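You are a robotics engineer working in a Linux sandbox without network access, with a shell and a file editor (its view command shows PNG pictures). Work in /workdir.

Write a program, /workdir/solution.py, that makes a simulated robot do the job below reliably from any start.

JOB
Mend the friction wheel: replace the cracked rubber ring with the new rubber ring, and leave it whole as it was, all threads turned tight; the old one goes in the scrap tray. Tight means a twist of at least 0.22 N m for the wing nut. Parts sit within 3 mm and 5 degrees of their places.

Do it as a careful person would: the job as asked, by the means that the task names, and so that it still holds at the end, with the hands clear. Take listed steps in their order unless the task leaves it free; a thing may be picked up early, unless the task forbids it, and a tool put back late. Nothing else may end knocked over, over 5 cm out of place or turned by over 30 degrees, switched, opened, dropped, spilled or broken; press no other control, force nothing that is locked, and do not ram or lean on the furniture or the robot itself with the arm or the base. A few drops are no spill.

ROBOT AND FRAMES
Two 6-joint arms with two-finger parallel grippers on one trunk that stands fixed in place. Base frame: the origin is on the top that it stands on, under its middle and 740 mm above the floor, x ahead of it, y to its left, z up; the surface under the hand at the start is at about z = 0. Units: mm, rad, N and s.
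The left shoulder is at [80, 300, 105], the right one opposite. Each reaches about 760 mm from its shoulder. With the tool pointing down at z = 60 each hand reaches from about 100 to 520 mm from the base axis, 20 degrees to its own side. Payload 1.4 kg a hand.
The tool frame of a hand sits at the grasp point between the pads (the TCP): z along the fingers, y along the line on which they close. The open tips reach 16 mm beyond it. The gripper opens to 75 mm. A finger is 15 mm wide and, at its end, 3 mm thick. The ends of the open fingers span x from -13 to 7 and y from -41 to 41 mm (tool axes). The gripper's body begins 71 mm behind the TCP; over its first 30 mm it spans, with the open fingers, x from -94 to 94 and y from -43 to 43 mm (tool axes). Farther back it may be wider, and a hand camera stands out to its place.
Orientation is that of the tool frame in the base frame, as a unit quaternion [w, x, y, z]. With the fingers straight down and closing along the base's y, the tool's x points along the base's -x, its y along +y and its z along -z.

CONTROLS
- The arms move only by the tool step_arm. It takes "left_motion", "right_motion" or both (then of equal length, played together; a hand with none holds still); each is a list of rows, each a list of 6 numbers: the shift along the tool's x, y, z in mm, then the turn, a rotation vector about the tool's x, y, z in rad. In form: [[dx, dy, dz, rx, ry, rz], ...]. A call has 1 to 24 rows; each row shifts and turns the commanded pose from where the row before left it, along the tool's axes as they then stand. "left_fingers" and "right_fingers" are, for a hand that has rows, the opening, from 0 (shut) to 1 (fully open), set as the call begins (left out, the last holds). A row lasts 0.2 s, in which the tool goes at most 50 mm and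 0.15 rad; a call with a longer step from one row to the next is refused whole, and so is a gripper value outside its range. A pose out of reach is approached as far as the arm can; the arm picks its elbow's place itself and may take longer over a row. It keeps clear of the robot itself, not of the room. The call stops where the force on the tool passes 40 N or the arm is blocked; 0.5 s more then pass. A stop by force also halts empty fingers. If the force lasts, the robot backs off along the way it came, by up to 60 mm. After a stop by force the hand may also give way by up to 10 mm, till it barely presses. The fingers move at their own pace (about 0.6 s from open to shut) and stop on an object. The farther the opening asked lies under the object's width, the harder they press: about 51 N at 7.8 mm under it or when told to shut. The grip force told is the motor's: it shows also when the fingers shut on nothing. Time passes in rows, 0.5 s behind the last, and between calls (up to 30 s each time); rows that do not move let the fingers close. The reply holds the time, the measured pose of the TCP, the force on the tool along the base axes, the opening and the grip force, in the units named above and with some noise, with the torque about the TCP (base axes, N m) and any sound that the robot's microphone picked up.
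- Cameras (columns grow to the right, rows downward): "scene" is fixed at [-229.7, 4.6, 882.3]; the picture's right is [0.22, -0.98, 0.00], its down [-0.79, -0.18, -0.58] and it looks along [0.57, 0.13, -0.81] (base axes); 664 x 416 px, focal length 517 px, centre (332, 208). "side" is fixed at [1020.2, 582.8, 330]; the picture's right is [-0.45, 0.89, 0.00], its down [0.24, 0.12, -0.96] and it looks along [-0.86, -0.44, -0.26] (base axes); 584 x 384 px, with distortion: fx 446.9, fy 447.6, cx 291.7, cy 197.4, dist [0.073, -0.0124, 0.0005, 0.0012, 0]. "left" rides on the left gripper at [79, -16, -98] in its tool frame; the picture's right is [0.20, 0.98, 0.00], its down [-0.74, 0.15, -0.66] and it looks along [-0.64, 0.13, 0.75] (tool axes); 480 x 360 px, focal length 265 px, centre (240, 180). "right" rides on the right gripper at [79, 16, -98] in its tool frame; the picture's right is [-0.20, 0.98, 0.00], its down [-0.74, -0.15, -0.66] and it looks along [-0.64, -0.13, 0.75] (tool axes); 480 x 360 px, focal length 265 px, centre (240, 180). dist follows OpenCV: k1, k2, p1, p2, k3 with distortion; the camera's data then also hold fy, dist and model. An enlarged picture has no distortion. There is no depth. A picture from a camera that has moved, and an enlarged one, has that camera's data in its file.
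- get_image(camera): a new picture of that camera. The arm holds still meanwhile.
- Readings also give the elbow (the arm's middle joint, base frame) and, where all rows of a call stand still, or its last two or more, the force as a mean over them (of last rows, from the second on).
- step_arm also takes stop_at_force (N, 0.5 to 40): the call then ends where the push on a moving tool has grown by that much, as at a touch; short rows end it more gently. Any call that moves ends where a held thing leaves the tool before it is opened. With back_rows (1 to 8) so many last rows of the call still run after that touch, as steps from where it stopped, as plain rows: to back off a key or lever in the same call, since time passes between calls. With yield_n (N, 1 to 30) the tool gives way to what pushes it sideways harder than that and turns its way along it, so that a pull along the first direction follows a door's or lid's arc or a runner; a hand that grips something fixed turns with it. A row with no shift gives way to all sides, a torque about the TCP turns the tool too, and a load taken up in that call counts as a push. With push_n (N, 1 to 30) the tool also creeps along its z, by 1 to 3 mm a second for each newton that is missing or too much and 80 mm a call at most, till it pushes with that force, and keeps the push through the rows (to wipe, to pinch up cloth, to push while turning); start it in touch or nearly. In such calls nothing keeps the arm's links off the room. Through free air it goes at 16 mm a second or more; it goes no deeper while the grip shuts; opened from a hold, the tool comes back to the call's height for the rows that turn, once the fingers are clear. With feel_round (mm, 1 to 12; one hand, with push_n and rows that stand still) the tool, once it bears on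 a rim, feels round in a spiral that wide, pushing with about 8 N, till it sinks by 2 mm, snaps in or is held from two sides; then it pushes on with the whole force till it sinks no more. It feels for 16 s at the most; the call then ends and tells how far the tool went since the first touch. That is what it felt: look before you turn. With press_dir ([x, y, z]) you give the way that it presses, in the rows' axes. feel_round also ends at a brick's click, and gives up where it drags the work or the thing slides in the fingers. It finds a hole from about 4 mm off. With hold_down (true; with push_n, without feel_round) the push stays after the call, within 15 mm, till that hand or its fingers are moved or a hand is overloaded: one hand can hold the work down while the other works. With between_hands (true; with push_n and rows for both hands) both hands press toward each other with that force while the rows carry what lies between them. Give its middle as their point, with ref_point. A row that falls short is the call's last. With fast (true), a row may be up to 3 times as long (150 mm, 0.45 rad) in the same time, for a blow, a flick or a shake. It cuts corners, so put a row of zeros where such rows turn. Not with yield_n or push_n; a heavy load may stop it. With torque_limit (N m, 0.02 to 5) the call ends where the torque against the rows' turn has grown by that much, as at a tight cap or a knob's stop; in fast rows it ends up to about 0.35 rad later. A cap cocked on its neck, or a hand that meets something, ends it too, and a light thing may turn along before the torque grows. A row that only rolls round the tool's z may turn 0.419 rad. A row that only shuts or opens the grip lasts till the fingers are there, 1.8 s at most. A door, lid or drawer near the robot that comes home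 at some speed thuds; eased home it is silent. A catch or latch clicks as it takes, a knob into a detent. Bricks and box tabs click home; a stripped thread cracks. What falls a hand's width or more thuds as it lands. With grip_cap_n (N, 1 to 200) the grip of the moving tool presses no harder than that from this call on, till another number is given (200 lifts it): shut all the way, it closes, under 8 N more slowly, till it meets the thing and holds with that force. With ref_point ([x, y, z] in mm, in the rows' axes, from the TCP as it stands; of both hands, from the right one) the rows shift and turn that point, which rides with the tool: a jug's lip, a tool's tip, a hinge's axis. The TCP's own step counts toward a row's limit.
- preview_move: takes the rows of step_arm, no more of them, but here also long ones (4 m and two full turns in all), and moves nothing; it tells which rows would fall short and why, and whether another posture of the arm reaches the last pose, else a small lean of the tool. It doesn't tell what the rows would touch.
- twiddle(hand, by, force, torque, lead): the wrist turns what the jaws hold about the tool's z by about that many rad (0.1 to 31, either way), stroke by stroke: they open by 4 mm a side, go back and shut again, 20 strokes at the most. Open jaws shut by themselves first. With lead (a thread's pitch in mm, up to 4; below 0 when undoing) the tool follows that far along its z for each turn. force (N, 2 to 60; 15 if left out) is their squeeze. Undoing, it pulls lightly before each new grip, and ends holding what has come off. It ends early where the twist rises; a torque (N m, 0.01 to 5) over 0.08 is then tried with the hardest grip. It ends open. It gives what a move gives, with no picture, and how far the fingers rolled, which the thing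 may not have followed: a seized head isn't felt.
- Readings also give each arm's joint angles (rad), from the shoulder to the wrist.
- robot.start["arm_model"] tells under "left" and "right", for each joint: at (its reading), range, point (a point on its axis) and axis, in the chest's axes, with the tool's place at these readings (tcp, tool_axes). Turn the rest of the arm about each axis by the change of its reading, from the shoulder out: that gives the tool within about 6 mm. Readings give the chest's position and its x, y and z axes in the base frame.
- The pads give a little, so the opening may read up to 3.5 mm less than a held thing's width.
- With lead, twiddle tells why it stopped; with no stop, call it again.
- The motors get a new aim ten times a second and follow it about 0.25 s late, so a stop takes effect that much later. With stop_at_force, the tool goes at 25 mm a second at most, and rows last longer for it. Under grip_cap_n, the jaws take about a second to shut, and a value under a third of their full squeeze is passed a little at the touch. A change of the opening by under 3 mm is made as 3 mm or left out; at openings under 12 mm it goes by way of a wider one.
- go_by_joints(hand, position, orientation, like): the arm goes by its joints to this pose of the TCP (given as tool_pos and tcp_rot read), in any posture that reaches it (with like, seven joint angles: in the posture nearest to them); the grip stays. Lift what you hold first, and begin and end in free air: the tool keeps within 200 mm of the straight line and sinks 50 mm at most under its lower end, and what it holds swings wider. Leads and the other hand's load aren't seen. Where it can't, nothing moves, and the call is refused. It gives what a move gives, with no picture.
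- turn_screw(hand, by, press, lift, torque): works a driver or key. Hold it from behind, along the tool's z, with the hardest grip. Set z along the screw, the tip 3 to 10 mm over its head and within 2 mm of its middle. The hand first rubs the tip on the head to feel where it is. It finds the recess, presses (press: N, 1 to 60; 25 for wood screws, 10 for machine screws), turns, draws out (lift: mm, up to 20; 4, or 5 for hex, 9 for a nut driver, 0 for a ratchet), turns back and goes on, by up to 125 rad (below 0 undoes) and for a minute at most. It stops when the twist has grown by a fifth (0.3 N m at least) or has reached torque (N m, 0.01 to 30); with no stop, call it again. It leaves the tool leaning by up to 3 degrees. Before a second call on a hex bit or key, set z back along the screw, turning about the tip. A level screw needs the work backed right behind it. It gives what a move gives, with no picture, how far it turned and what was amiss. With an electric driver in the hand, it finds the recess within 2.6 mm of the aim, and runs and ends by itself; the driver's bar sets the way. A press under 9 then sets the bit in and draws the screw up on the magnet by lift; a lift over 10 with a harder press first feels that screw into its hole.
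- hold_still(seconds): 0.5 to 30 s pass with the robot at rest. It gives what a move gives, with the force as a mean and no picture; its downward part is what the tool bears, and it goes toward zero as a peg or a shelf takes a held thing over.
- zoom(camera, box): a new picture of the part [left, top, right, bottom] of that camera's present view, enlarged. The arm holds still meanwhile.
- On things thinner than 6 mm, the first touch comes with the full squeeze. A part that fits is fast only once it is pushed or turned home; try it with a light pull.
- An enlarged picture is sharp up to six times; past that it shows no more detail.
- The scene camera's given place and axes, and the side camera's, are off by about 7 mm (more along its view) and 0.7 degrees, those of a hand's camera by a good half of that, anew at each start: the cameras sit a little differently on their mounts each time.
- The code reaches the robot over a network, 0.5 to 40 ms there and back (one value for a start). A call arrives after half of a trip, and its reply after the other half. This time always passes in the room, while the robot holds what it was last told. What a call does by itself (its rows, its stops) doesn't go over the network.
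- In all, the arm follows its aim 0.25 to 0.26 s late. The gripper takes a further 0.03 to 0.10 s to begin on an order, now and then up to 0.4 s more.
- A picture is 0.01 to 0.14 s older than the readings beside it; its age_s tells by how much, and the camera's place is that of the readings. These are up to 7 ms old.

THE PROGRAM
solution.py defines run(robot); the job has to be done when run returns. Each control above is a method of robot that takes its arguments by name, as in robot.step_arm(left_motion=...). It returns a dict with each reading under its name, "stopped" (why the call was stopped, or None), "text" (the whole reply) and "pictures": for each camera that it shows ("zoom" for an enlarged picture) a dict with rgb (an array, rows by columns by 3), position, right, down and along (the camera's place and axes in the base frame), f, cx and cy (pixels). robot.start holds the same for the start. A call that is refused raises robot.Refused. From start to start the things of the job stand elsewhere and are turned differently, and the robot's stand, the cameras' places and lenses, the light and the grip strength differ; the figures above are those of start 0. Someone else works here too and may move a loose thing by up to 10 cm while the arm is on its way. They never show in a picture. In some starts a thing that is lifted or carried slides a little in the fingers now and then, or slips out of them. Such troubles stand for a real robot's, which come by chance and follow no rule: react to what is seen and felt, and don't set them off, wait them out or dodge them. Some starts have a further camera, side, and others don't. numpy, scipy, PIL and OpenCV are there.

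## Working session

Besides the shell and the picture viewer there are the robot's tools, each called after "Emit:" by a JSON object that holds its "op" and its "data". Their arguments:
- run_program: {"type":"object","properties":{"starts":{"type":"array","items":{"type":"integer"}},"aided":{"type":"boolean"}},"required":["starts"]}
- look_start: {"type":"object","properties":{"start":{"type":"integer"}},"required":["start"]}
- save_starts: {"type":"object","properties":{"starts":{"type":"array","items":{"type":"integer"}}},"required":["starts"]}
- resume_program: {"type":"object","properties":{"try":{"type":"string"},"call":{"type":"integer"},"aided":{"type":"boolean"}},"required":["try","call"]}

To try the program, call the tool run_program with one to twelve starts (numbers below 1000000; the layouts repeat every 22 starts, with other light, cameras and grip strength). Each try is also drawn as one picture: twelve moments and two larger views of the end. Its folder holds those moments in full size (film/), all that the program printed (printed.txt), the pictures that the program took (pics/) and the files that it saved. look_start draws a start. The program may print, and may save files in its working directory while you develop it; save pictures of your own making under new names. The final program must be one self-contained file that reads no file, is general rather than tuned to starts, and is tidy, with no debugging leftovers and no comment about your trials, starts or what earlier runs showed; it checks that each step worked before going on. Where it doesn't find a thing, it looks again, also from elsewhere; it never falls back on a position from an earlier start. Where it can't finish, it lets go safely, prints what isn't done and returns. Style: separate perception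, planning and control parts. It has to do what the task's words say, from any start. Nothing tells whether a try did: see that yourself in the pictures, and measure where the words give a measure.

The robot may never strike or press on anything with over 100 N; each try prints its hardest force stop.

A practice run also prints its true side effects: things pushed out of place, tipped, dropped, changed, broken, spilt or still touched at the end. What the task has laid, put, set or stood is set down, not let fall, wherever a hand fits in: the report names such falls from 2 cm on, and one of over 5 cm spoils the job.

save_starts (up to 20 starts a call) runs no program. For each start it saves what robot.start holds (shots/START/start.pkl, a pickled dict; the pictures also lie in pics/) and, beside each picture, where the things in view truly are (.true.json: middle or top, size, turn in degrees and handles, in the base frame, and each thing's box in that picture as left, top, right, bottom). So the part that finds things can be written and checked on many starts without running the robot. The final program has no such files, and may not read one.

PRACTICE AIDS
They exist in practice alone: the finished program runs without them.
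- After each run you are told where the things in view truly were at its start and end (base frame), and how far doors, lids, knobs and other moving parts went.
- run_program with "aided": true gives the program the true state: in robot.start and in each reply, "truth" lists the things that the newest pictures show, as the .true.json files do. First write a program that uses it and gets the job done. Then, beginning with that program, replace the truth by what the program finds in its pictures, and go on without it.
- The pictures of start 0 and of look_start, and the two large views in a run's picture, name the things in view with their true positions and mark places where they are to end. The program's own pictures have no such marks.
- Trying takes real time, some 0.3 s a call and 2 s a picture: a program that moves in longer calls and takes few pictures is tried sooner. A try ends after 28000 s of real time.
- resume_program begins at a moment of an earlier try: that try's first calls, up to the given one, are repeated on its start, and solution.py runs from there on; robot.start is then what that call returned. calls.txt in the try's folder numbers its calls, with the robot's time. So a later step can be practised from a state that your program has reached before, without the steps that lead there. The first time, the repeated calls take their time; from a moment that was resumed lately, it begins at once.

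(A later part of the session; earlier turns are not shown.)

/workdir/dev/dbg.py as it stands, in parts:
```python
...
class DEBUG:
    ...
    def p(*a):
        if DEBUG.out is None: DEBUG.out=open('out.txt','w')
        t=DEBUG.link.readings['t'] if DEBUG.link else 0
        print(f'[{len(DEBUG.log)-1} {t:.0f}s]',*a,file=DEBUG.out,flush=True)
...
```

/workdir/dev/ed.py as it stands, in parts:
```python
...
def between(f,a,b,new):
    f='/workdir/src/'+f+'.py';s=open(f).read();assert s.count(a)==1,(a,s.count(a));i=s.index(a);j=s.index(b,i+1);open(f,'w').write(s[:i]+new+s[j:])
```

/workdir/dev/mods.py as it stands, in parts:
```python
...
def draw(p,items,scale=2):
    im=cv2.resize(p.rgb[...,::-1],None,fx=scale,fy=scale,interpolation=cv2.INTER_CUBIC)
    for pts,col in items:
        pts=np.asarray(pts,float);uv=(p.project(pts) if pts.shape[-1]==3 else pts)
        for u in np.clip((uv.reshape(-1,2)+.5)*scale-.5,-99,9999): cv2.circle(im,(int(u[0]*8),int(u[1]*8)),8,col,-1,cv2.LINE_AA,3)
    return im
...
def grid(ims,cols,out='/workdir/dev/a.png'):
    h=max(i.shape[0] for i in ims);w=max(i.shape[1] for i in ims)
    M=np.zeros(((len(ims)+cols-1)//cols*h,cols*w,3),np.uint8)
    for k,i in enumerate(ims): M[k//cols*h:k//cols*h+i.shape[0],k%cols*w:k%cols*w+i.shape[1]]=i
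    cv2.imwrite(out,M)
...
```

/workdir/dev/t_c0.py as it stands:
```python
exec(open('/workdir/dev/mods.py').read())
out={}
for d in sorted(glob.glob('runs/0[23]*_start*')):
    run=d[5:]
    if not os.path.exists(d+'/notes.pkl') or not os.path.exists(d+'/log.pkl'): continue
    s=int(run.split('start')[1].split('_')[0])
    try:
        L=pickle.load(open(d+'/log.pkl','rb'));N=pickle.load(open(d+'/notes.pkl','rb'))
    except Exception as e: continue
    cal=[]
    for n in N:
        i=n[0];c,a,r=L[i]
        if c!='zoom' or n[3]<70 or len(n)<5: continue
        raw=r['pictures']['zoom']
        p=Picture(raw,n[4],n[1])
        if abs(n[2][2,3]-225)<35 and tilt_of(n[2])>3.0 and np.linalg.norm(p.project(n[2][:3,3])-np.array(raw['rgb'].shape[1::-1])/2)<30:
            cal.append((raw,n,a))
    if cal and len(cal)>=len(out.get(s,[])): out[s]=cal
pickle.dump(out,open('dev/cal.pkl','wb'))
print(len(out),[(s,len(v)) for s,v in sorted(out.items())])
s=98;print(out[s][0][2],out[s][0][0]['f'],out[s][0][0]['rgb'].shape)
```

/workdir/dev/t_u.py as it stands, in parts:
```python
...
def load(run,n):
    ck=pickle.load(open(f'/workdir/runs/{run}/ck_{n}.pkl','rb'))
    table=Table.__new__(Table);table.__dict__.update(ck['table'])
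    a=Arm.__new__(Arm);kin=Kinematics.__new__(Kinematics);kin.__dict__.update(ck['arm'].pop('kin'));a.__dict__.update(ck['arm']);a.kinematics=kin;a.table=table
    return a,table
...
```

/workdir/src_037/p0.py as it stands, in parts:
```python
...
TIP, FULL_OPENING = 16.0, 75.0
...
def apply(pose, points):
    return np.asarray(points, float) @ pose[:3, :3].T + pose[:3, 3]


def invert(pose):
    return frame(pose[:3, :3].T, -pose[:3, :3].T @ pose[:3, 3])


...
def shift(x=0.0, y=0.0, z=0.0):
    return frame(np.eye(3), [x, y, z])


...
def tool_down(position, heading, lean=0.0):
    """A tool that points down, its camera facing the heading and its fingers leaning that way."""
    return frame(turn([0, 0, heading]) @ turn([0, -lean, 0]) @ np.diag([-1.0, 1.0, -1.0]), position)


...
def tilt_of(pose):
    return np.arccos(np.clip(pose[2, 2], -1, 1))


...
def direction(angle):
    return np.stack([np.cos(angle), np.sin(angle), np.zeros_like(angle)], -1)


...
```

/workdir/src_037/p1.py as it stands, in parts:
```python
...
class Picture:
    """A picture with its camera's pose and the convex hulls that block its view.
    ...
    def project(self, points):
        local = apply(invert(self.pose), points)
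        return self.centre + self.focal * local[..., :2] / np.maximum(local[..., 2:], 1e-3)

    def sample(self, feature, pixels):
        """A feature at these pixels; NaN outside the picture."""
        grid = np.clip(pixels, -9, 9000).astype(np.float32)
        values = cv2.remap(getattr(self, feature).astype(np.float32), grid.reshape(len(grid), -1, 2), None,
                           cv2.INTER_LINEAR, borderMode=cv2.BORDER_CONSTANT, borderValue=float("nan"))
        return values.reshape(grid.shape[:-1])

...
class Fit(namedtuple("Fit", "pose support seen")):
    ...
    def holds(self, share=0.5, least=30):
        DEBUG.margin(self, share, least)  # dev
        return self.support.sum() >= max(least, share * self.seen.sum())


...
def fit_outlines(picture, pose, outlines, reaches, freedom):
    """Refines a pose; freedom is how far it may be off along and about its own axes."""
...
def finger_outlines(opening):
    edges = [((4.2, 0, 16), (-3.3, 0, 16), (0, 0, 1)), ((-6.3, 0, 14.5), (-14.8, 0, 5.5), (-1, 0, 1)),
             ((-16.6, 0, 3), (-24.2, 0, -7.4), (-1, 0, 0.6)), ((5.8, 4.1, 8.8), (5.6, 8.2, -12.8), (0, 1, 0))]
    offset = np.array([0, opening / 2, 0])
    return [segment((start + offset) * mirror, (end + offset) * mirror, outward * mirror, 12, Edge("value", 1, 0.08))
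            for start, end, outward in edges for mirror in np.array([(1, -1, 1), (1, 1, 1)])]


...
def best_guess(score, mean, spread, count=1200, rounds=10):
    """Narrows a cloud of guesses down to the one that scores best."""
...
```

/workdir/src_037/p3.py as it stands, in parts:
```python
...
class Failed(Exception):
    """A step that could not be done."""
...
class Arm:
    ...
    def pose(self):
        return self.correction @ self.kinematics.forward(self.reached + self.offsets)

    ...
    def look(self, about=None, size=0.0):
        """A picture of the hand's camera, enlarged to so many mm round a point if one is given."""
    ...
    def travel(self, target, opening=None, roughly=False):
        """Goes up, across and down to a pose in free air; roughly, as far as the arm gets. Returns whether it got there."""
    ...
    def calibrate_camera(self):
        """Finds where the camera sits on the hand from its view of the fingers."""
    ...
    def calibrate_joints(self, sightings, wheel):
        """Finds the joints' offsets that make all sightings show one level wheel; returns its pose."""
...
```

```bash
cd /workdir && cat > /tmp/q.py <<'E'
exec(open('/workdir/dev/mods.py').read())
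d='runs/037_start98'
L=pickle.load(open(d+'/log.pkl','rb'));N=pickle.load(open(d+'/notes.pkl','rb'))
for n in N:
    i=n[0];c,a,r=L[i];raw=r['pictures']['zoom'];p=Picture(raw,n[4],n[1])
    print(c,a,n[2][:3,3],tilt_of(n[2]),p.project(n[2][:3,3]),raw['rgb'].shape,raw['f'],raw['cx'],raw['cy'],n[3])
E
python /tmp/q.py; grep -h "camera" runs/03[0-7]*/out.txt | awk -F'] ' '{print $NF}' | sort | uniq | tr '\n' ' ' | head -c 3000
```

```text
zoom {'camera': 'left', 'box': [121, 83, 356, 259]} [266.3 297.7 119.1] 3.135593140287415 [240.17 180.01] (360, 480, 3) 541.7 243.1 198.4 75.0
zoom {'camera': 'left', 'box': [121, 83, 356, 259]} [242.6 211.9 118.9] 3.1371209770844866 [240.17 180.01] (360, 480, 3) 541.7 243.1 198.4 75.0
zoom {'camera': 'left', 'box': [121, 83, 356, 259]} [187.6 139.9 119.1] 3.1371207291825383 [240.17 180.01] (360, 480, 3) 541.7 243.1 198.4 75.0
FAILED the left camera shows its fingers too poorly [  78.   -17.1 -101.7] [  78.6  -22.1 -105. ] [  79.1  -16.6 -100.3] [  79.1  -20.3 -103.2] [  79.1  -20.3 -103.3] [  79.5  -17.6 -100.1] [  80.5  -16.4 -103.5] [  80.6  -20.1 -107.1] [  81.3   19.6 -101.1] [  81.3  -15.5 -106.1] [  81.3  -16.4 -103.5] [  81.9  -18.  -102.8] [  82.   -18.3 -102.5] [  82.1  -18.2 -102.7] [  82.2   12.3 -100.4] [  82.3  -10.7 -103.8] [  82.6  -10.7 -105.4] [  83.    20.2 -103.2] [  83.3  -12.9 -104.5] [  83.4  -12.8 -104.3] [  83.4  -12.8 -104.5] [  83.6   18.9 -100. ] [  83.8  -19.5 -103.3] [  84.6  -16.9 -103.6] [  85.6   20.  -103.3] [  86.3  -14.9 -102.6] [ 70.4 -18.  -92.9] [ 73.6 -16.3 -93.8] [ 74.1 -16.1 -89.7] [ 74.5 -15.8 -96. ] [ 74.6 -15.3 -96.7] [ 74.8 -11.6 -92.1] [ 75.1  16.6 -94.5] [ 75.1 -19.4 -93.6] [ 75.4 -16.  -98.1] [ 75.5 -18.3 -93.6] [ 75.6  14.2 -95.4] [ 75.6  18.3 -95.8] [ 75.7 -19.5 -93.5] [ 76.2  16.7 -93.5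] [ 76.5  19.4 -98.1] [ 76.6  19.5 -98.1] [ 76.6 -16.7 -88.9] [ 77.2  16.  -95.8] [ 77.2 -19.4 -96.9] [ 77.3 -19.5 -97.3] [ 77.6 -17.7 -95.6] [ 77.7 -17.2 -96.5] [ 77.8 -17.1 -97.1] [ 77.9 -15.  -87.7] [ 77.9 -17.1 -99.3] [ 77.9 -19.4 -98.2] [ 78.  -17.3 -99.2] [ 78.  -18.7 -99.8] [ 78.1 -20.1 -94.9] [ 78.4 -20.8 -98.7] [ 78.8 -17.7 -94.3] [ 78.8 -17.8 -94.3] [ 78.9 -15.2 -97.7] [ 79.  -15.1 -97.5] [ 79.1 -15.1 -98.7] [ 79.1 -15.8 -90.7] [ 79.3 -16.3 -98.7] [ 79.3 -17.4 -93.6] [ 79.4 -16.4 -98.7] [ 79.6 -12.4 -92. ] [ 79.6 -13.2 -96.7] [ 79.7 -13.1 -96.7] [ 79.7 -13.2 -96.7] [ 79.8 -15.7 -93.5] [ 79.9 -15.7 -93.4] [ 79.9 -16.3 -97.7] [ 79.9 -21.1 -94.1] [ 80.4 -16.5 -95.9] [ 80.8 -15.1 -99.7] [ 81.  -15.4 -99.5] [ 81.  -15.4 -99.6] [ 81.  -19.5 -99.5] [ 81.1 -17.1 -97.9] [ 81.1 -17.2 -98. ] [ 81.2 -17.1 -98. ] [ 81.2 -18.9 -97.6] [ 81.8  15.8 -95. ] [ 81.9  15.6 -95.2] [ 82.5 -18.8 -97.5] [ 83.3 -18.8 -99.7] [ 85.4 -19.8 -99.7] [12 12 12 12 12 12 10 12] [12 12 12 12 12 12 12 11] [12 12 12 12 12 12 12 12] 
```

```bash
cd /workdir && sed -i 's/abs(n\[2\]\[2,3\]-225)<35/abs(n[2][2,3]-119)<15/' dev/t_c0.py && time python dev/t_c0.py; grep -h "camera" runs/037_start98/out.txt; python - <<'E'
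import pickle,numpy as np,glob,json
S=pickle.load(open('/workdir/shots/14/start.pkl','rb'))
print(len(glob.glob('/workdir/shots/*')))
E
```

```text
97 [(0, 2), (1, 1), (2, 1), (3, 2), (4, 2), (5, 2), (7, 2), (8, 1), (10, 1), (11, 3), (12, 1), (13, 2), (14, 1), (15, 1), (16, 1), (17, 1), (18, 1), (19, 1), (20, 2), (21, 1), (23, 1), (24, 1), (27, 1), (29, 1), (31, 3), (34, 1), (36, 1), (39, 1), (40, 1), (41, 1), (42, 2), (43, 1), (44, 2), (45, 1), (46, 1), (47, 2), (48, 1), (49, 2), (50, 2), (51, 2), (52, 1), (53, 3), (54, 1), (55, 2), (56, 1), (57, 3), (58, 1), (59, 1), (60, 1), (61, 1), (62, 1), (63, 1), (64, 2), (65, 1), (66, 2), (67, 1), (68, 1), (69, 2), (70, 1), (71, 2), (72, 2), (73, 1), (74, 1), (75, 3), (76, 1), (77, 2), (78, 1), (79, 3), (80, 2), (81, 1), (82, 1), (83, 1), (84, 1), (85, 1), (86, 3), (87, 1), (88, 3), (89, 1), (90, 1), (91, 2), (92, 1), (93, 1), (94, 2), (95, 2), (96, 1), (97, 3), (98, 3), (99, 2), (100, 1), (101, 3), (102, 1), (103, 1), (104, 1), (105, 1), (106, 1), (109, 1), (111, 1)]
{'camera': 'left', 'box': [121, 83, 356, 259]} 541.7 (360, 480, 3)
[4 6s] camera [ 6  0 11  0 12  0 11  2] [12 12 12 12 12 12 12 12] [ 77.2 -19.4 -96.9]
[4 6s]   ~holds attempt>get_ready>calibrate_camera 0.73 [ 6  0 11  0 12  0 11  2] [12 12 12 12 12 12 12 12]
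[6 8s] camera [12  0 12  1 12  0 12  3] [12 12 12 12 12 12 12 12] [ 77.3 -19.5 -97.3]
[6 8s]   ~holds attempt>get_ready>calibrate_camera 0.90 [12  0 12  1 12  0 12  3] [12 12 12 12 12 12 12 12]
[8 10s] camera [12  0  6  0 10  0 11  2] [12 12 12 12 12 12 12 12] [ 77.9 -19.4 -98.2]
[8 10s]   ~holds attempt>get_ready>calibrate_camera 0.71 [12  0  6  0 10  0 11  2] [12 12 12 12 12 12 12 12]
[8 10s] FAILED the left camera shows its fingers too poorly
40
real	0m14.706s
user	0m3.673s
sys	0m2.340s
```

```bash
cd /workdir && cat > /tmp/q.py <<'E'
exec(open('/workdir/dev/mods.py').read())
C=pickle.load(open('dev/cal.pkl','rb'))
ims=[]
for s,k in ((98,0),(98,1),(95,0),(97,0)):
    raw,n,a=C[s][k];p=Picture(raw,n[4],n[1]);tool=n[2]
    os_=finger_outlines(n[3])
    fit=fit_outlines(p,tool,os_,[24,14,8,4,2],[6]*3+[0.002]*3)
    f2=fit_outlines(p,tool,os_,[60,40,24,14,8,4,2],[6]*3+[0.002]*3)
    print(s,fit.support,(invert(fit.pose)@p.pose)[:3,3],f2.support,(invert(f2.pose)@p.pose)[:3,3],(invert(tool)@p.pose)[:3,3])
    ims.append(draw(p,[(apply(tool,o.points),(255,0,0)) for o in os_]+[(apply(f2.pose,o.points),(0,0,255)) for o in os_],1.6))
grid(ims,2)
E
python /tmp/q.py
```

```text
98 [ 6  0 11  0 12  0 11  2] [ 77.17 -19.38 -96.92] [ 6 12 12 12  9 12  9  7] [ 72.09 -21.05 -88.01] [ 78.27 -15.79 -97.86]
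98 [12  0 12  1 12  0 12  3] [ 77.33 -19.46 -97.29] [12 12 12 12  9 12 11  7] [ 72.08 -21.09 -88.04] [ 78.27 -15.79 -97.86]
95 [12  0 11  0  7  0  7 10] [  82.3   -10.7  -103.82] [12 12 11 12  7 12  5 11] [  82.5   -10.57 -105.45] [ 78.17 -16.29 -97.65]
97 [ 8 12  5 12  6 12  2 11] [ 80.84 -15.13 -99.74] [ 8 12  5 12  6 12  2 11] [ 80.84 -15.13 -99.74] [ 78.3  -16.64 -97.7 ]
```

View /workdir/dev/a.png

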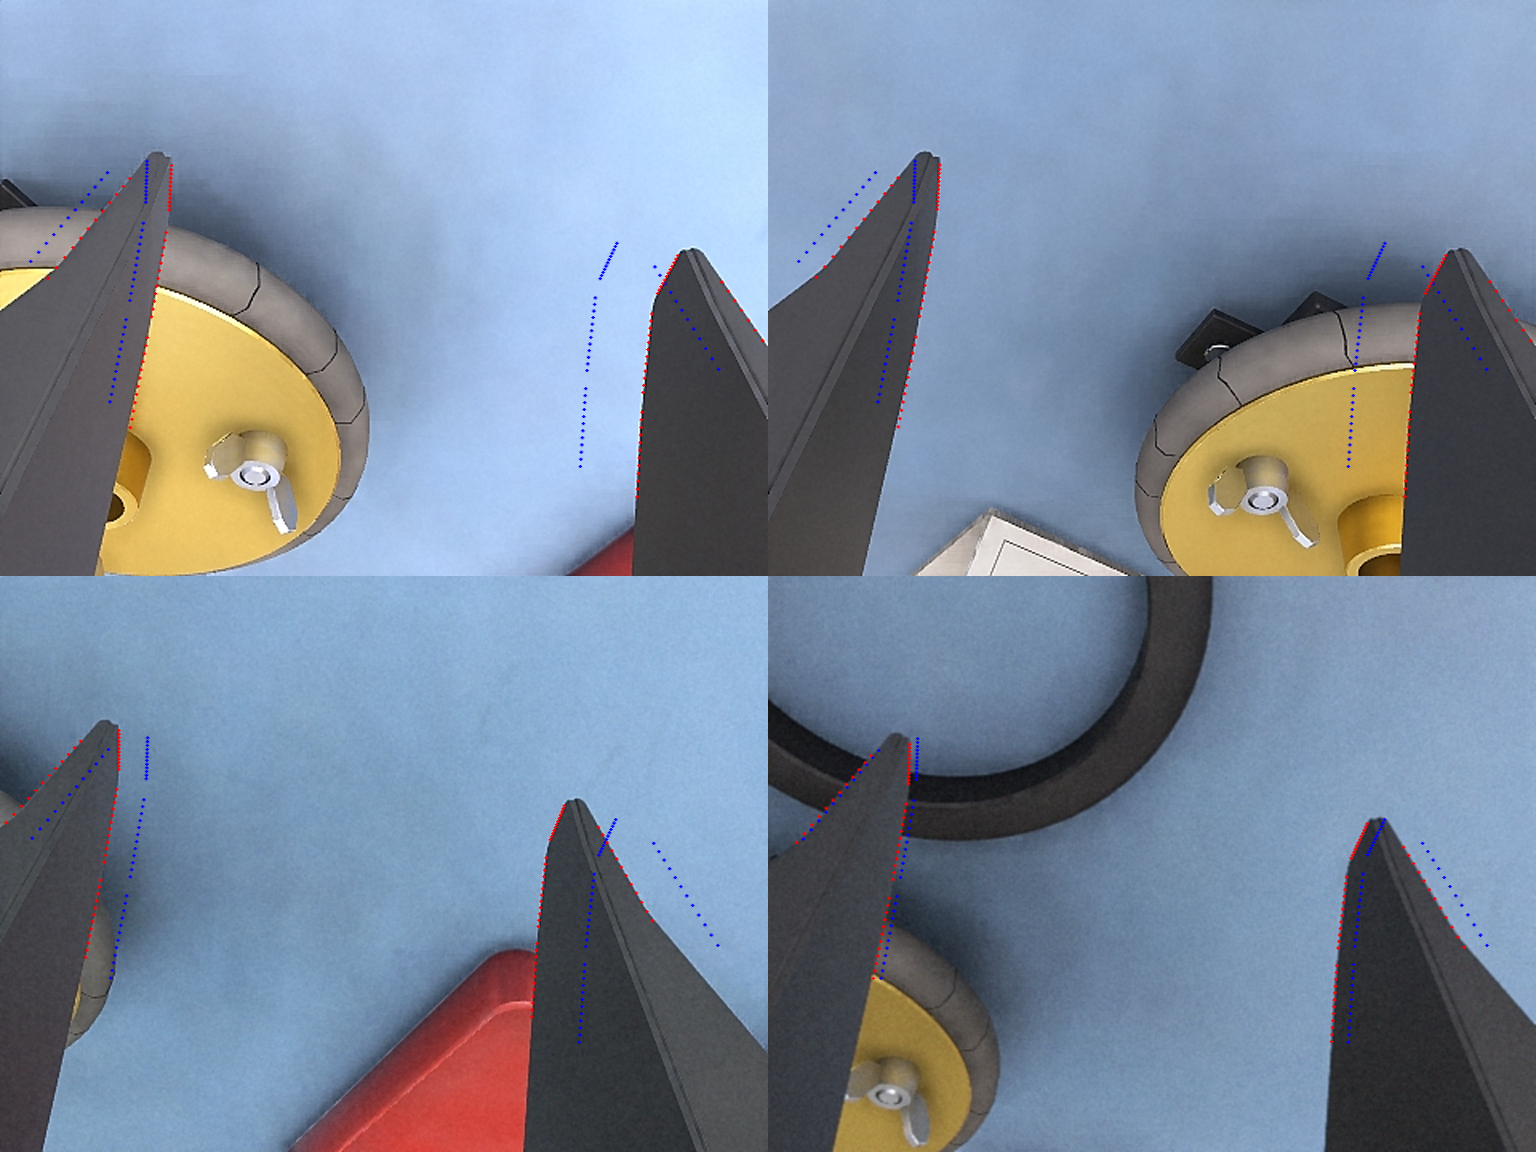

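```bash
cd /workdir && cat > dev/t_c2.py <<'E'
exec(open('/workdir/dev/mods.py').read())
import time
DEBUG.margin=lambda *a:None
C=pickle.load(open('dev/cal.pkl','rb'))
FR=[6]*3+[0.002]*3
def multi(p,tool,op):
    o=finger_outlines(op)
    starts=[tool@shift(*d) for d in itertools.product((-7,7),repeat=3)]+[tool]
    fits=[fit_outlines(p,s,o,[30,16,8],FR) for s in starts]
    b=max(fits,key=lambda f:f.support.sum())
    return fit_outlines(p,b.pose,o,[8,4,2],FR)
def wide(p,tool,op): return fit_outlines(p,tool,finger_outlines(op),[70,40,24,14,8,4,2],FR)
def old(p,tool,op): return fit_outlines(p,tool,finger_outlines(op),[24,14,8,4,2],FR)
def guess(p,tool,op):
    o=finger_outlines(op)
    pts=np.concatenate([x.points for x in o]);out=np.concatenate([x.outward for x in o])
    def score(g):
        v=[np.nan_to_num(p.sample('value',p.project(apply(tool,pts+s*out+g[:,None]))),nan=0.9) for s in (-1.5,1.5)]
        return np.clip(v[1]-v[0],-0.3,0.3).sum(1)
    g=best_guess(score,np.zeros(3),[9,9,9])
    return fit_outlines(p,tool@shift(*g),o,[14,8,4,2],FR)
ok=lambda f:f.holds(0.6) and f.support.min()>=3
rng=np.random.default_rng(1)
res={m.__name__:[0,0,0,0,0.] for m in (old,wide,multi,guess)}
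for s,v in sorted(C.items()):
    for raw,n,a in v[:1]:
        if abs(n[2][1,3])<100: continue
        p=Picture(raw,n[4],n[1]);tool=n[2]
        ref=max((m(p,tool,n[3]) for m in (wide,multi)),key=lambda f:f.support.sum())
        if not ok(ref): print(s,'weak',ref.support); continue
        for k in range(3):
            d=p.pose[:3,:3]@(rng.standard_normal(3)*[2.7,2.7,5]*2.2)
            t=shift(*d)@ref.pose
            for m in (old,wide,multi,guess):
                t0=time.time();f=m(p,t,n[3]);e=np.linalg.norm(f.pose[:3,3]-ref.pose[:3,3]);r=res[m.__name__]
                r[0]+=1;r[1]+=not ok(f);r[2]+=ok(f) and e>1;r[3]=max(r[3],e*ok(f));r[4]+=time.time()-t0
print('n, rejected, wrong accepted, worst accepted, time');print(res)
E
time python dev/t_c2.py
```

```text
7 weak [12 12 10 12  1 12  8 11]
11 weak [10 12  0 12 10 12  7 11]
13 weak [ 2 12  9 12 12 12  1 11]
31 weak [ 6 12  3 12  7 12  0 11]
49 weak [ 0 12  8 12  9 12  6 11]
51 weak [12 12 12 12  1 12  8 11]
53 weak [ 6 12  2 12  9 12  4 11]
55 weak [11 12  2 12 10 12  7 11]
57 weak [ 1 12  9 12 11 12  5 11]
71 weak [ 2 12 12 12 12 12  8 11]
75 weak [ 5 12  2 12  6 12  2 11]
77 weak [ 8 12  2 12 12 12  8 11]
79 weak [ 1 12  9 12 10 12  5 11]
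97 weak [ 8 12  5 12  6 12  2 11]
99 weak [ 0 12  2 12 10 12  8 11]
n, rejected, wrong accepted, worst accepted, time
{'old': [246, 90, np.int64(0), np.float64(0.07072267271051826), 10.974713802337646], 'wide': [246, 6, np.int64(0), np.float64(0.07242553320191993), 15.484574794769287], 'multi': [246, 9, np.int64(0), np.float64(0.08159624680577772), 65.45910263061523], 'guess': [246, 7, np.int64(0), np.float64(0.07189449414271443), 75.35825538635254]}
real	3m21.498s
user	3m7.109s
sys	0m18.632s
```

```bash
cd /workdir && cat > /tmp/q.py <<'E'
exec(open('/workdir/dev/t_c2.py').read().split("rng=")[0])
rng=np.random.default_rng(2)
def two(p,tool,op):
    return max((fit_outlines(p,tool,finger_outlines(op),r,FR) for r in ([80,50,28,14,8,4,2],[24,14,8,4,2])),key=lambda f:f.support.sum())
res={m.__name__:[0,0] for m in (wide,two)}
for s,v in sorted(C.items()):
    for raw,n,a in v[:1]:
        if abs(n[2][1,3])<100: continue
        p=Picture(raw,n[4],n[1]);tool=n[2]
        ref=wide(p,tool,n[3]);r0=old(p,tool,n[3])
        if np.linalg.norm(ref.pose[:3,3]-r0.pose[:3,3])>0.2: print(s,'differs',ref.support,r0.support)
        for k in range(6):
            dl=rng.standard_normal(3)*[2.7,2.7,5]*2.2
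            t=shift(*(p.pose[:3,:3]@dl))@ref.pose
            for m in (wide,):
                f=m(p,t,n[3]);e=np.linalg.norm(f.pose[:3,3]-ref.pose[:3,3]);r=res[m.__name__]
                r[0]+=1;r[1]+=e>0.5
                if e>0.5: print(s,dl,f.support,ok(f))
print(res)
E
time python /tmp/q.py
```

```text
1 [ -9.73 -10.27 -16.55] [ 0 12  0 12  0 12  2 11] False
31 [ 16.25  -2.29 -10.35] [ 0  1  1  0 12  0  0  4] False
31 [-11.35  -7.68  -6.39] [ 2  0  0 12  0 12  0 10] False
49 differs [ 0 12  8 12 12 12  1 11] [ 2  0  4  0  0  0  1 10]
53 [-12.91   5.27 -18.44] [ 1  0  0 12  0 12  0  9] False
55 [  3.35 -12.72 -11.05] [10  0  1  0  0 10  1  0] False
95 differs [12 12 11 12  7 12  5 11] [12  0 11  0  7  0  7 10]
98 differs [ 6 12 12 12  9 12  9  7] [ 6  0 11  0 12  0 11  2]
{'wide': [582, np.int64(5)], 'two': [0, 0]}
real	0m48.635s
user	0m48.475s
sys	0m0.220s
```

```bash
cd /workdir && cat > /tmp/e.py <<'E'
exec(open('/workdir/dev/ed.py').read())
between('p3','    def calibrate_camera(self):','    def calibrate_joints(','''    def calibrate_camera(self):
        """Finds where the camera sits on the hand from its view of the fingers, over a ground that sets them off."""
        shoulder = self.kinematics.shoulder
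        inwards = np.array([0.0, 0.45, 0.9]) * -np.sign(shoulder[1])
        for radius, azimuth in [(205, angle) for angle in inwards] + [(290, angle) for angle in inwards[::-1]]:
            self.travel(tool_down(shoulder + radius * direction(azimuth) + [0, 0, 120], azimuth), FULL_OPENING)
            picture = self.look(self.position, 47)
            picture.hulls = []
            fit = fit_outlines(picture, self.pose, finger_outlines(self.opening), [70, 40, 24, 14, 8, 4, 2], [6] * 3 + [0.002] * 3)
            DEBUG.p('camera', fit.support, fit.seen, (invert(fit.pose) @ picture.pose)[:3, 3])  # dev
            if fit.holds(0.6) and fit.support.min() >= 3:
                self.camera = invert(fit.pose) @ picture.pose
                return
        raise Failed(f"the {self.side} camera shows its fingers too poorly")

''')
E
python /tmp/e.py; cat dev/ed.py; grep -n "calibrate_camera" -A 16 src/p3.py | head -24; grep -n "locate tray\|MISSED\|plan \|ring up\|put old\|holds.*find_tray" runs/037_start97/out.txt | cut -c1-220
```

```text
def sub(f,a,b):
    f='/workdir/src/'+f+'.py';s=open(f).read();assert s.count(a)==1,(f,a,s.count(a));open(f,'w').write(s.replace(a,b))
def between(f,a,b,new):
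    f='/workdir/src/'+f+'.py';s=open(f).read();assert s.count(a)==1,(a,s.count(a));i=s.index(a);j=s.index(b,i+1);open(f,'w').write(s[:i]+new+s[j:])
254:    def calibrate_camera(self):
255-        """Finds where the camera sits on the hand from its view of the fingers, over a ground that sets them off."""
256-        shoulder = self.kinematics.shoulder
257-        inwards = np.array([0.0, 0.45, 0.9]) * -np.sign(shoulder[1])
258-        for radius, azimuth in [(205, angle) for angle in inwards] + [(290, angle) for angle in inwards[::-1]]:
259-            self.travel(tool_down(shoulder + radius * direction(azimuth) + [0, 0, 120], azimuth), FULL_OPENING)
260-            picture = self.look(self.position, 47)
261-            picture.hulls = []
262-            fit = fit_outlines(picture, self.pose, finger_outlines(self.opening), [70, 40, 24, 14, 8, 4, 2], [6] * 3 + [0.002] * 3)
263-            DEBUG.p('camera', fit.support, fit.seen, (invert(fit.pose) @ picture.pose)[:3, 3])  # dev
264-            if fit.holds(0.6) and fit.support.min() >= 3:
265-                self.camera = invert(fit.pose) @ picture.pose
266-                return
267-        raise Failed(f"the {self.side} camera shows its fingers too poorly")
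268-
269-    def calibrate_joints(self, sightings, wheel):
270-        """Finds the joints' offsets that make all sightings show one level wheel; returns its pose."""
25:[24 34s]   ~holds survey>locate>find_tray 1.65 [30 29 30 24] [30 30 30 24]
26:[24 34s] locate tray 0.98 [675.3 309.6   0.2] yaw 46 tilt 0.5 []
154:[210 456s]   ~holds tray_floor>locate>find_tray 1.67 [30 30 30 24] [30 30 30 24]
155:[210 456s] locate tray 0.97 [675.3 308.7  -0.8] yaw 46 tilt 0.5 []
159:[212 459s] plan old ring (0.72, 1, 14, 19) roll -30
162:[219 473s] ring up  o 16.3 F [ 3.  -0.2 -0.7] T 0.03 p [479.6 256.   88.5] h -39 []
163:[222 476s]   ~holds tray_floor>locate>find_tray 0.78 [ 6 11  7  0] [ 6 30 13  2]
164:[222 476s] locate tray 0.28 None []
165:[225 478s]   ~holds tray_floor>locate>find_tray 0.83 [ 7 11  9  0] [ 7 30 16  1]
166:[225 478s] locate tray 0.31 None []
167:[229 484s] locate tray 0.22 None []
168:[233 490s] locate tray 0.21 None []
169:[237 496s]   ~holds tray_floor>locate>find_tray 0.83 [ 7 12  8  0] [ 7 30 14  3]
170:[237 496s] locate tray 0.29 None []
171:[239 501s] locate tray 0.00 None []
172:[239 501s] MISSED the tray is nowhere to be seen
173:[241 506s] locate tray 0.25 None []
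174:[244 508s]   ~holds tray_floor>locate>find_tray 0.79 [ 7 12  7  0] [ 7 30 15  3]
175:[244 508s] locate tray 0.29 None []
176:[248 514s] locate tray 0.22 None []
177:[252 519s] locate tray 0.23 None []
178:[256 526s]   ~holds tray_floor>locate>find_tray 0.79 [ 7 11  8  0] [ 7 30 15  3]
179:[256 526s] locate tray 0.29 None []
180:[258 530s] locate tray 0.00 None []
181:[258 530s] MISSED the tray is nowhere to be seen
182:[260 535s] locate tray 0.24 None []
183:[263 538s]   ~holds tray_floor>locate>find_tray 0.79 [ 6 12  7  0] [ 6 30 14  3]
184:[263 538s] locate tray 0.28 None []
185:[267 544s] locate tray 0.23 None []
186:[271 549s] locate tray 0.23 None []
187:[275 556s]   ~holds tray_floor>locate>find_tray 0.73 [ 7 10  7  0] [ 7 30 15  3]
188:[275 556s] locate tray 0.30 None []
189:[277 560s] locate tray 0.00 None []
190:[277 560s] MISSED the tray is nowhere to be seen
191:[279 565s] locate tray 0.23 None []
192:[282 568s]   ~holds tray_floor>locate>find_tray 0.83 [ 7 12  8  0] [ 7 30 15  2]
193:[282 568s] locate tray 0.29 None []
194:[286 573s] locate tray 0.24 None []
195:[290 579s] locate tray 0.21 None []
196:[294 586s]   ~holds tray_floor>locate>find_tray 0.80 [ 6 11  9  0] [ 6 30 15  3]
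197:[294 586s] locate tray 0.29 None []
198:[296 591s] locate tray 0.00 None []
199:[296 591s] MISSED the tray is nowhere to be seen
200:[298 596s]   ~holds tray_floor>locate>find_tray 0.98 [ 6  9 11  4] [ 6 30 11  4]
201:[298 596s] locate tray 0.24 None []
202:[301 598s]   ~holds tray_floor>locate>find_tray 0.79 [ 6 11  8  0] [ 6 30 15  2]
203:[301 598s] locate tray 0.28 None []
204:[305 604s] locate tray 0.22 None []
205:[309 610s] locate tray 0.20 None []
206:[313 616s]   ~holds tray_floor>locate>find_tray 1.64 [10 30 14  0] [10 30 15  0]
207:[313 616s] locate tray 0.31 [675.7 310.1   0. ] yaw 47 tilt 0.5 []
211:[332 634s] put old ring gap 4.4  o 16.3 F [ 0.8 -0.2  3.4] T 0.0 p [672.1 377.5  25.2] h -6 []
212:[336 640s]   ~holds tray_floor>locate>find_tray 1.65 [30 29 30 24] [30 30 30 24]
213:[336 640s] locate tray 0.74 [676.6 308.4  -0.9] yaw 46 tilt 0.4 []
220:[340 646s] plan new ring (0.15, 1, 0, 3) roll -0
223:[346 656s] ring up  o 16.6 F [ 0.4 -0.2 -2.3] T 0.0 p [295.7 304.2  93.9] h -17 []
```

```bash
cd /workdir && cat src/p2.py
```

```text
# --------------------------------------------------------------------------------------
# Planning: the arm's kinematics
# --------------------------------------------------------------------------------------

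JOINTS = [0, 1, 3, 4, 5, 6]
ELBOW, PITCH_JOINTS, LEAST_BEND = 2, slice(1, 4), 0.3


class Kinematics:
    """Where an arm's six joints put its tool, and how to set them for a pose."""

    def __init__(self, model, chest):
        self.axes = np.array(model["axis"])[JOINTS] @ chest[:3, :3].T
        self.axes /= np.linalg.norm(self.axes, axis=1, keepdims=True)
        self.points = apply(chest, np.array(model["point"])[JOINTS])
        self.rest, self.limits = np.array(model["at"])[JOINTS], np.array(model["range"])[JOINTS]
        self.limits[ELBOW, 0] = LEAST_BEND
        self.tool = chest @ frame(orthonormal(np.array(model["tool_axes"]).T), model["tcp"])
        self.shoulder = at_height(self.points[0], 0)

    def azimuth(self, point):
        return np.arctan2(point[1] - self.shoulder[1], point[0] - self.shoulder[0])

    def forward_with_slopes(self, angles):
        pose, axes, points = np.eye(4), [], []
        for axis, point, angle in zip(self.axes, self.points, angles - self.rest):
            axes.append(pose[:3, :3] @ axis)
            points.append(apply(pose, point))
            rotation = turn(axis * angle)
            pose = pose @ frame(rotation, point - rotation @ point)
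        pose = pose @ self.tool
        return pose, np.c_[np.cross(axes, pose[:3, 3] - points), axes].T

    def forward(self, angles):
        return self.forward_with_slopes(angles)[0]

    def inverse(self, target, angles=None):
        """The angles for a pose, whatever their limits; None beyond the arm's length."""
        if angles is None:
            azimuth = self.azimuth(target[:3, 3])
            angles = self.rest + np.array([azimuth, 0, 0, 0, 0, wrap(heading_of(target) - azimuth)]) * self.axes[:, 2]
        weights = np.array([1, 1, 1, 200, 200, 200.0])
        for _ in range(30):
            pose, slopes = self.forward_with_slopes(angles)
            error = weights * np.r_[target[:3, 3] - pose[:3, 3], cv2.Rodrigues(target[:3, :3] @ pose[:3, :3].T)[0][:, 0]]
            if np.linalg.norm(error) < 0.01:
                return angles
            slopes = weights[:, None] * slopes
            change = np.linalg.solve(slopes.T @ slopes + 4 * np.eye(6), slopes.T @ error)
            angles = angles + change * min(1, 0.4 / np.abs(change).max())
        return None

    def allows(self, angles, margin):
        return angles is not None and np.all(np.abs(angles - self.limits.mean(1)) < np.ptp(self.limits, axis=1) / 2 - margin)

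    def leaning(self, target, lean):
        """This pose with its fingers leaning away from the shoulder."""
        axis = direction(self.azimuth(target[:3, 3]) - np.pi / 2)
        return frame(turn(lean * axis) @ target[:3, :3], target[:3, 3])


def straight_path(kinematics, start, target, pivot, pace, swing):
    """Tool poses that take a point of the tool along a straight line and keep the wrist within its range."""
    ends = np.array([apply(start, pivot), apply(target, pivot)])
    rolls = [wrap(heading_of(pose) - kinematics.azimuth(end)) for pose, end in zip((start, target), ends)]
    leans = [spin(-heading_of(pose)) @ pose for pose in (start, target)]
    tilt = to_step(invert(leans[0]) @ leans[1])[3:]

    def pose_at(part):
        point = ends[0] + part * (ends[1] - ends[0])
        heading = kinematics.azimuth(point) + rolls[0] + part * (rolls[1] - rolls[0])
        rotation = turn([0, 0, heading]) @ leans[0][:3, :3] @ turn(part * tilt)
        return frame(rotation, point - rotation @ pivot)

    samples = [pose_at(part) for part in np.linspace(0, 1, 9)]
    steps = np.array([to_step(invert(first) @ second) for first, second in zip(samples, samples[1:])])
    longest = max(np.linalg.norm(steps[:, :3], axis=1).max() / pace, np.linalg.norm(steps[:, 3:], axis=1).max() / swing)
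    count = max(1, int(np.ceil(8 * longest - 0.01)))
    return [pose_at(part / count) for part in range(1, count + 1)]


def joint_rows(kinematics, start, target, fast):
    """The rows from one set of angles to another, so many that none is too long and only the last joint moves fast."""
    longest = np.array([49, 0.148]) * (3 if fast else 1)
    for count in itertools.count(max(1, int(np.ceil(np.abs(target - start)[:-1].max() / 0.13)))):
        poses = [kinematics.forward(angles) for angles in np.linspace(start, target, count + 1)]
        steps = np.array([to_step(invert(first) @ second) for first, second in zip(poses, poses[1:])])
        if np.all(np.linalg.norm(steps.reshape(-1, 2, 3), axis=2) < longest):
            return np.where(np.abs(steps) < [0.02] * 3 + [1e-4] * 3, 0.0, steps).tolist()


def viewpoint(kinematics, place, height=220.0):
    """A tool pose in easy reach whose camera, at up to this height, sees a place clear of the fingers."""
    azimuth, distance = kinematics.azimuth(place), np.clip(apart(place, kinematics.shoulder), 180, 800)
    for height in np.arange(height, 190, -20):
        for lean in np.arange(0, 0.7, 0.05):
            tool = tool_down([0, 0, 0], azimuth, lean)
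            eye = kinematics.shoulder + (distance - height * np.tan(0.5 + lean)) * direction(azimuth) + [0, 0, height]
            tool = shift(*(eye - apply(tool, [79, 0, -98]))) @ tool
            angles = kinematics.inverse(tool) if (tool[:3, 3] - kinematics.shoulder) @ direction(azimuth) > 120 else None
            if kinematics.allows(angles, 0.05) and angles[ELBOW] > 0.8:
                return tool
    return tool


def lookouts(kinematics):
    """Tool poses near the shoulder that between them look over the arm's part of the table."""
    inwards = -np.sign(kinematics.shoulder[1])
    return [tool_down(kinematics.shoulder + 200 * direction(inwards * azimuth) + [0, 0, 170], inwards * (azimuth + roll), 0.15)
            for azimuth, roll in ((-0.1, -0.8), (0.0, 0.0), (0.6, 0.0), (0.8, 0.5))]


# --------------------------------------------------------------------------------------
# Planning: room on the table, and grasps
# --------------------------------------------------------------------------------------

NUTS = ["nut 1", "nut 2", "nut 3"]
RADII = {"wheel": RING_R, "old ring": RING_R, "new ring": RING_R, "plate": PLATE_R, "plate's place": PLATE_R,
         **dict.fromkeys(NUTS, WING_R)}
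# The upright solids of each thing: middle, inner and outer radius, and top.
SOLIDS = {"wheel": [((0, 0), -1, DISC_R, DISC_TOP)] + [(stud[:2], -1, 10, STUD_TOP) for stud in STUDS],
          "tray": [((0, 0), 92, TRAY_HALF, TRAY_RIM)], "plate": [((0, 0), -1, PLATE_R, PLATE_H), ((0, 0), -1, HUB_R, HUB_TOP)],
          **dict.fromkeys(RING_MASKS, [((0, 0), 60, RING_R, RING_H)]), **dict.fromkeys(NUTS, [((0, 0), -1, WING_R, 2 * NUT_H)])}
HAND_POINTS, HAND_R = np.array([(55, 0, -85), (-55, 0, -85), (-45, 0, -200)]), 50.0
MAST_R, BERTH = 50.0, 125.0
GRIP_HEIGHT = TIP + 3
RING_OPENING, NUT_OPENING = 34.0, 30.0
Choice = namedtuple("Choice", "cost plan")


class Table:
    """The known things, and the cells of the grid that are seen to hold nothing tall."""

    def __init__(self, shoulders):
        self.shoulders = shoulders
        self.forget()

    def forget(self):
        self.things = {}
        self.low = np.any([apart(GRID, shoulder) < 150 for shoulder in self.shoulders], 0)

    def note(self, picture):
        self.low |= from_above(picture, "table", 0)

    def place(self, name, pose):
        self.things[name] = pose
        self.low |= self.distance(name, GRID) < 25

    def shun(self, name, point):
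        """Keeps a thing away from a point where it can't be set down."""
        self.low &= apart(GRID, point) > max(RADII[name], 30)

    def position(self, name):
        return self.things[name][:3, 3]

    def distance(self, name, points):
        if name == "tray":
            return np.abs(apply(invert(self.things[name]), points)[..., :2]).max(-1) - TRAY_HALF
        return apart(points, self.position(name)) - RADII[name]

    def room(self, points, but):
        """How far these points are from the known things."""
        return np.min([self.distance(name, points) for name in self.things if name not in but], 0)

    def lies_free(self, name):
        """Whether a thing lies level on the bare table, clear of the others."""
        pose = self.things[name]
        return pose[2, 3] < 12 and tilt_of(pose) < 0.08 and self.room(pose[:3, 3], [name]) > RADII[name] + 8

    def hulls(self, name, ground):
        """What may be taken for a stray nut that lies on the table or, with the ground at its height, on the plate."""
        things = self.things
        hulls = [apply(things[nut], round_hull((0, 0), (12, 0), (WING_R + 4, 10), (WING_R + 4, 21))) for nut in NUTS if nut != name]
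        if ground > DISC_TOP:
            hulls += [apply(things["wheel"], round_hull(stud, (HOLE_R, NUT_SEAT), (HOLE_R, STUD_TOP + 1))) for stud in STUDS]
            return hulls + ring_hulls(things["wheel"], np.array([(PLATE_R - 1, NUT_SEAT), (2 * PLATE_R, NUT_SEAT)]))
        tray = [(x * (TRAY_HALF + 5), y * (TRAY_HALF + 5), z) for x in (-1, 1) for y in (-1, 1) for z in (15, TRAY_RIM)]
        wheel = round_hull((0, 0), (RING_R + 3, DISC_TOP), (RING_R + 3, PLATE_SEAT), (PLATE_R - 15, STUD_TOP))
        return hulls + [apply(things["tray"], tray), apply(things["wheel"], wheel)] + ring_hulls(things["new ring"])

    def finger_room(self, points, but):
        """How far sideways the nearest of these points is from anything that stands higher than it."""
        rooms = [np.inf]
        for name in self.things.keys() & SOLIDS.keys() - {but}:
            local = apply(invert(self.things[name]), points)
            for middle, inner, outer, top in SOLIDS[name]:
                radii = np.linalg.norm(local[local[:, 2] < top - 4, :2] - middle, np.inf if name == "tray" else 2, axis=1)
                rooms.extend(np.maximum(inner - radii, radii - outer))
        return min(rooms)

    def clearance(self, ignored):
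        """For each cell, how far it is from any unseen patch that is wider than so many cells, its corners included."""
        unseen = cv2.morphologyEx((~self.low).astype(np.uint8), cv2.MORPH_OPEN, np.ones((3, 3), np.uint8))
        cores = cv2.erode(unseen, np.ones((ignored, ignored), np.uint8))
        wide = unseen & cv2.dilate(cores, np.ones((2 * ignored - 1, 2 * ignored - 1), np.uint8))
        return np.minimum(CELL * cv2.distanceTransform(1 - wide, cv2.DIST_L2, 5), apart(GRID, [0, 0]) - MAST_R)

    def in_the_open(self, point):
        """Whether a point of the table is seen to be clear of tall things and of the robot."""
        return self.clearance(7)[cells(point)] > 0 and apart(point, [[0, 0, 0], *self.shoulders]).min() > 130

    def headroom(self):
        return self.clearance(15)

    def corridor_room(self, name, points, headings):
        """The room beside a hand that leans in low, from these headings, on a thing at these points."""
        corridor = points + np.multiply.outer([0, 50, 100, 150], direction(headings))
        return np.minimum(self.room(corridor, [name, "plate's place"]), self.clearance(7)[cells(corridor)] + 15).min(0)

    def parking_place(self, name, near, shoulders, reach):
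        """The free place for a thing that lies nearest to a point and within reach of these shoulders."""
        room, footing, headroom = self.room(GRID, [name]) - RADII[name], self.clearance(7) - RADII[name], self.headroom()
        distances = np.array([apart(GRID, shoulder) for shoulder in shoulders])
        for squeeze in (0, 10, 20):
            free = (room > 37 - squeeze) & (footing > 30 - squeeze) & (headroom > BERTH - squeeze)
            free &= (distances.min(0) > 205 - squeeze) & (distances.max(0) < reach + squeeze)
            if free.any():
                return GRID[free][apart(GRID[free], near).argmin()]
        return None

    def skirting(self, poses, shoulder):
        """A path, bowed in towards the shoulder if it would pass nearer to something tall than its ends lie."""
        points, headroom = np.array([pose[:3, 3] for pose in poses]), self.headroom()
        radii = apart(points, shoulder)
        inwards = (shoulder - points) * [1, 1, 0] / radii[:, None]
        wanted = np.minimum(np.linspace(*headroom[cells(points[[0, -1]])], len(points)), BERTH)
        choices = []
        for bow in np.linspace(0, 0.45, 6) * apart(points[0], points[-1]):
            shifts = inwards * np.clip(radii - 240, 0, bow * np.sin(np.linspace(0, np.pi, len(points))).clip(0))[:, None]
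            choices.append(Choice((wanted - headroom[cells(points + shifts)]).max() + 0.2 * bow, shifts))
        DEBUG.bow = np.linalg.norm(min(choices, key=lambda choice: choice.cost).plan, axis=1).max()  # dev
        return [shift(*offset) @ pose for offset, pose in zip(min(choices, key=lambda choice: choice.cost).plan, poses)]


def cells(points):
    indices = np.round((np.asarray(points) - GRID[0, 0])[..., :2] / CELL).astype(int)
    return tuple(np.moveaxis(np.clip(indices, 0, np.array(GRID.shape[:2]) - 1), -1, 0))


def finger_points(opening):
    """Points on the outer faces of the fingers, in the tool's frame; the edges far from the camera slope far out."""
    near = [(6, 2, TIP), (6, 7, -8), (8, 10, -22), (10, 11, -27)]
    far = [(-5 - 1.1 * back, 2 + 0.13 * back, TIP - back) for back in range(0, 81, 8)]
    return np.array([(x, side * (opening / 2 + y), z) for side in (-1, 1) for x, y, z in near + far])


def grip_from_above(part, heading, height=GRIP_HEIGHT):
    """The tool pose that is square on a nut or on the plate's hub."""
    return facing(part, heading) @ tool_down([0, 0, height], 0.0)


def pickup_grip(arm, nut):
    """The grip along the wings of a standing nut that needs the least roll."""
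    azimuth = arm.azimuth(nut[:3, 3])
    return grip_from_above(nut, azimuth + wrap(yaw_of(nut) - azimuth, np.pi))


def stands_ready(arm, table, name):
    """Whether a nut stands on the bare table with room for the fingers."""
    fingers = apply(pickup_grip(arm, table.things[name]), finger_points(NUT_OPENING))
    return table.lies_free(name) and table.finger_room(fingers, name) > 2


def ring_in_hand(lean, side):
    """A ring's pose in the tool's frame when its wall is gripped on this side."""
    tool = tool_down(np.zeros(3), 0.0, lean)
    return invert(shift(*([0, side * RING_WALL_R, RING_H / 2 + 1] - 10 * tool[:3, 2])) @ tool)


def best_turn(arm, table, name, place, held, opening):
    """Of the turns of a held thing at a place, the reachable one that leaves the hand the most room."""
    headroom, choices = table.headroom(), []
    for roll in np.radians(np.arange(-90, 91, 10)):
        pose = facing(place, arm.azimuth(place[:3, 3]) + roll - heading_of(invert(held)))
        tool = pose @ invert(held)
        room = table.finger_room(apply(tool, finger_points(opening)), name)
        overhead = np.clip(HAND_R + 50 - headroom[cells(apply(tool, HAND_POINTS))], 0, None).mean()
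        choices.append(Choice(10 * abs(roll) + 2 * max(0, 25 - room) + 10 * max(0, -room) + overhead, pose))
    for choice in sorted(choices, key=lambda choice: choice.cost):
        if all(arm.solve(shift(z=rise) @ choice.plan @ invert(held), margin=0.03) is not None for rise in (45, -8)):
            return choice
    return Choice(np.inf, None)


def plan_ring_move(arm, table, name, source, target):
    """The grasp that suits both places best, with the ring's turn at the source; None if there is none."""
    best_cost, best = np.inf, None
    for lean in (0.0, 0.15, 0.3, 0.45, 0.55, 0.65, 0.72):
        for side in (-1, 1):
            held = ring_in_hand(lean, side)
            if 40 * lean < best_cost:
                pick, put = (best_turn(arm, table, name, place, held, RING_OPENING) for place in (source, target))
                if 40 * lean + pick.cost + put.cost < best_cost:
                    best_cost, best = 40 * lean + pick.cost + put.cost, (held, pick.plan)
                    DEBUG.plan = (lean, side, round(pick.cost), round(put.cost))  # dev
    return best


# A fallen nut is taken by the tips of its wings with a leaning hand, which then rolls half round to stand it up.
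RIGHTING_LEANS, RIGHTING_ROLL = (-0.6, 0.8), np.radians(105)
BOSS, WING_TIPS = np.array([0, 0, 8.0]), np.array([0, 0, 15.7])
NutGrip = namedtuple("NutGrip", "tool opening")


def ground_under(nut):
    return NUT_SEAT if nut[2, 3] > DISC_TOP else 0.0


def nut_grip(nut, angle, lean, ahead=0.0):
    """The grip with the fingertips on the ground. Along the wings it closes on the boss, across them on their tips."""
    across, heading = abs(np.sin(angle)), yaw_of(nut) + angle
    middle, opening = apply(nut, BOSS + across * (WING_TIPS - BOSS)), 32 + 16 * across
    tool = tool_down(middle + ahead * direction(heading), heading, lean) @ shift(x=-6 * lean)
    spare = apply(tool, finger_points(opening))[:, 2].min() - ground_under(nut)
    return NutGrip(tool @ shift(z=spare / np.cos(lean)), opening)


def righting_grip(nut):
    return nut_grip(nut, -np.pi / 2, RIGHTING_LEANS[0])


def righted(tool):
    """The pose in which a righting grip sets its nut down."""
    return tool_down(at_height(tool[:3, 3], 22), heading_of(tool) + np.pi, RIGHTING_LEANS[1])


def can_right(arm, table, name):
    tool = righting_grip(table.things[name]).tool
    return (all(arm.solve(shift(z=rise) @ pose) is not None for pose in (tool, righted(tool)) for rise in (-5, 80))
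            and table.corridor_room(name, table.position(name), heading_of(tool)) > 35)


def plan_nut_grip(arm, table, name, failed):
    """The reachable grip on a stray nut that leaves the fingers the most room and is unlike the failed tool poses."""
    nut, choices = table.things[name], []
    fallen = tilt_of(nut) > 1
    if fallen and not failed and can_right(arm, table, name):
        return righting_grip(nut)
    for angle, lean, ahead in itertools.product(np.arange(24) * np.pi / 12, (-0.3, 0.0, 0.3, 0.55, 0.75), (-4, 0, 4)):
        grip = nut_grip(nut, angle, lean, ahead)
        swept = np.r_[finger_points(grip.opening), finger_points(grip.opening - 14)]
        room = table.finger_room(apply(grip.tool, swept), name)
        awkward = 6 * abs(lean) + abs(ahead) + 3 * abs(np.sin(2 * angle)) + 2 * abs(abs(np.sin(angle)) - fallen)
        like_failed = sum(np.allclose(grip.tool[:3, :3], tool[:3, :3], atol=0.2) for tool in failed)
        if room > -4:
            choices.append(Choice(awkward + 8 * like_failed - 1.5 * min(room, 8), grip))
    for _, grip in sorted(choices, key=lambda choice: choice.cost):
        if all(arm.solve(shift(z=rise) @ grip.tool, margin=0.08) is not None for rise in (-15, 56)):
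            return grip
    return None


def plan_righting_place(arm, table, name):
    """Where and how to lay the fallen nut in the hand so that there is room to stand it up."""
    points, choices = GRID[np.abs(apart(GRID, arm.kinematics.shoulder) - 290) < 80], []
    lying = tool_down(np.zeros(3), 0.0) @ arm.load
    for side in (-1, 1):
        headings = arm.azimuth(points.T) + side * RIGHTING_ROLL
        costs = apart(points, arm.position) - 10 * np.minimum(table.corridor_room(name, points, headings), 70)
        best = costs.argmin()
        pose = grounded(flat(points[best], headings[best] + np.pi / 2 - yaw_of(lying)) @ shift(*-lying[:3, 3]) @ lying)
        choices.append(Choice(costs[best] + 1000 * (arm.solve(arm.holding_at(pose)) is None), pose))
    return min(choices, key=lambda choice: choice.cost).plan
```

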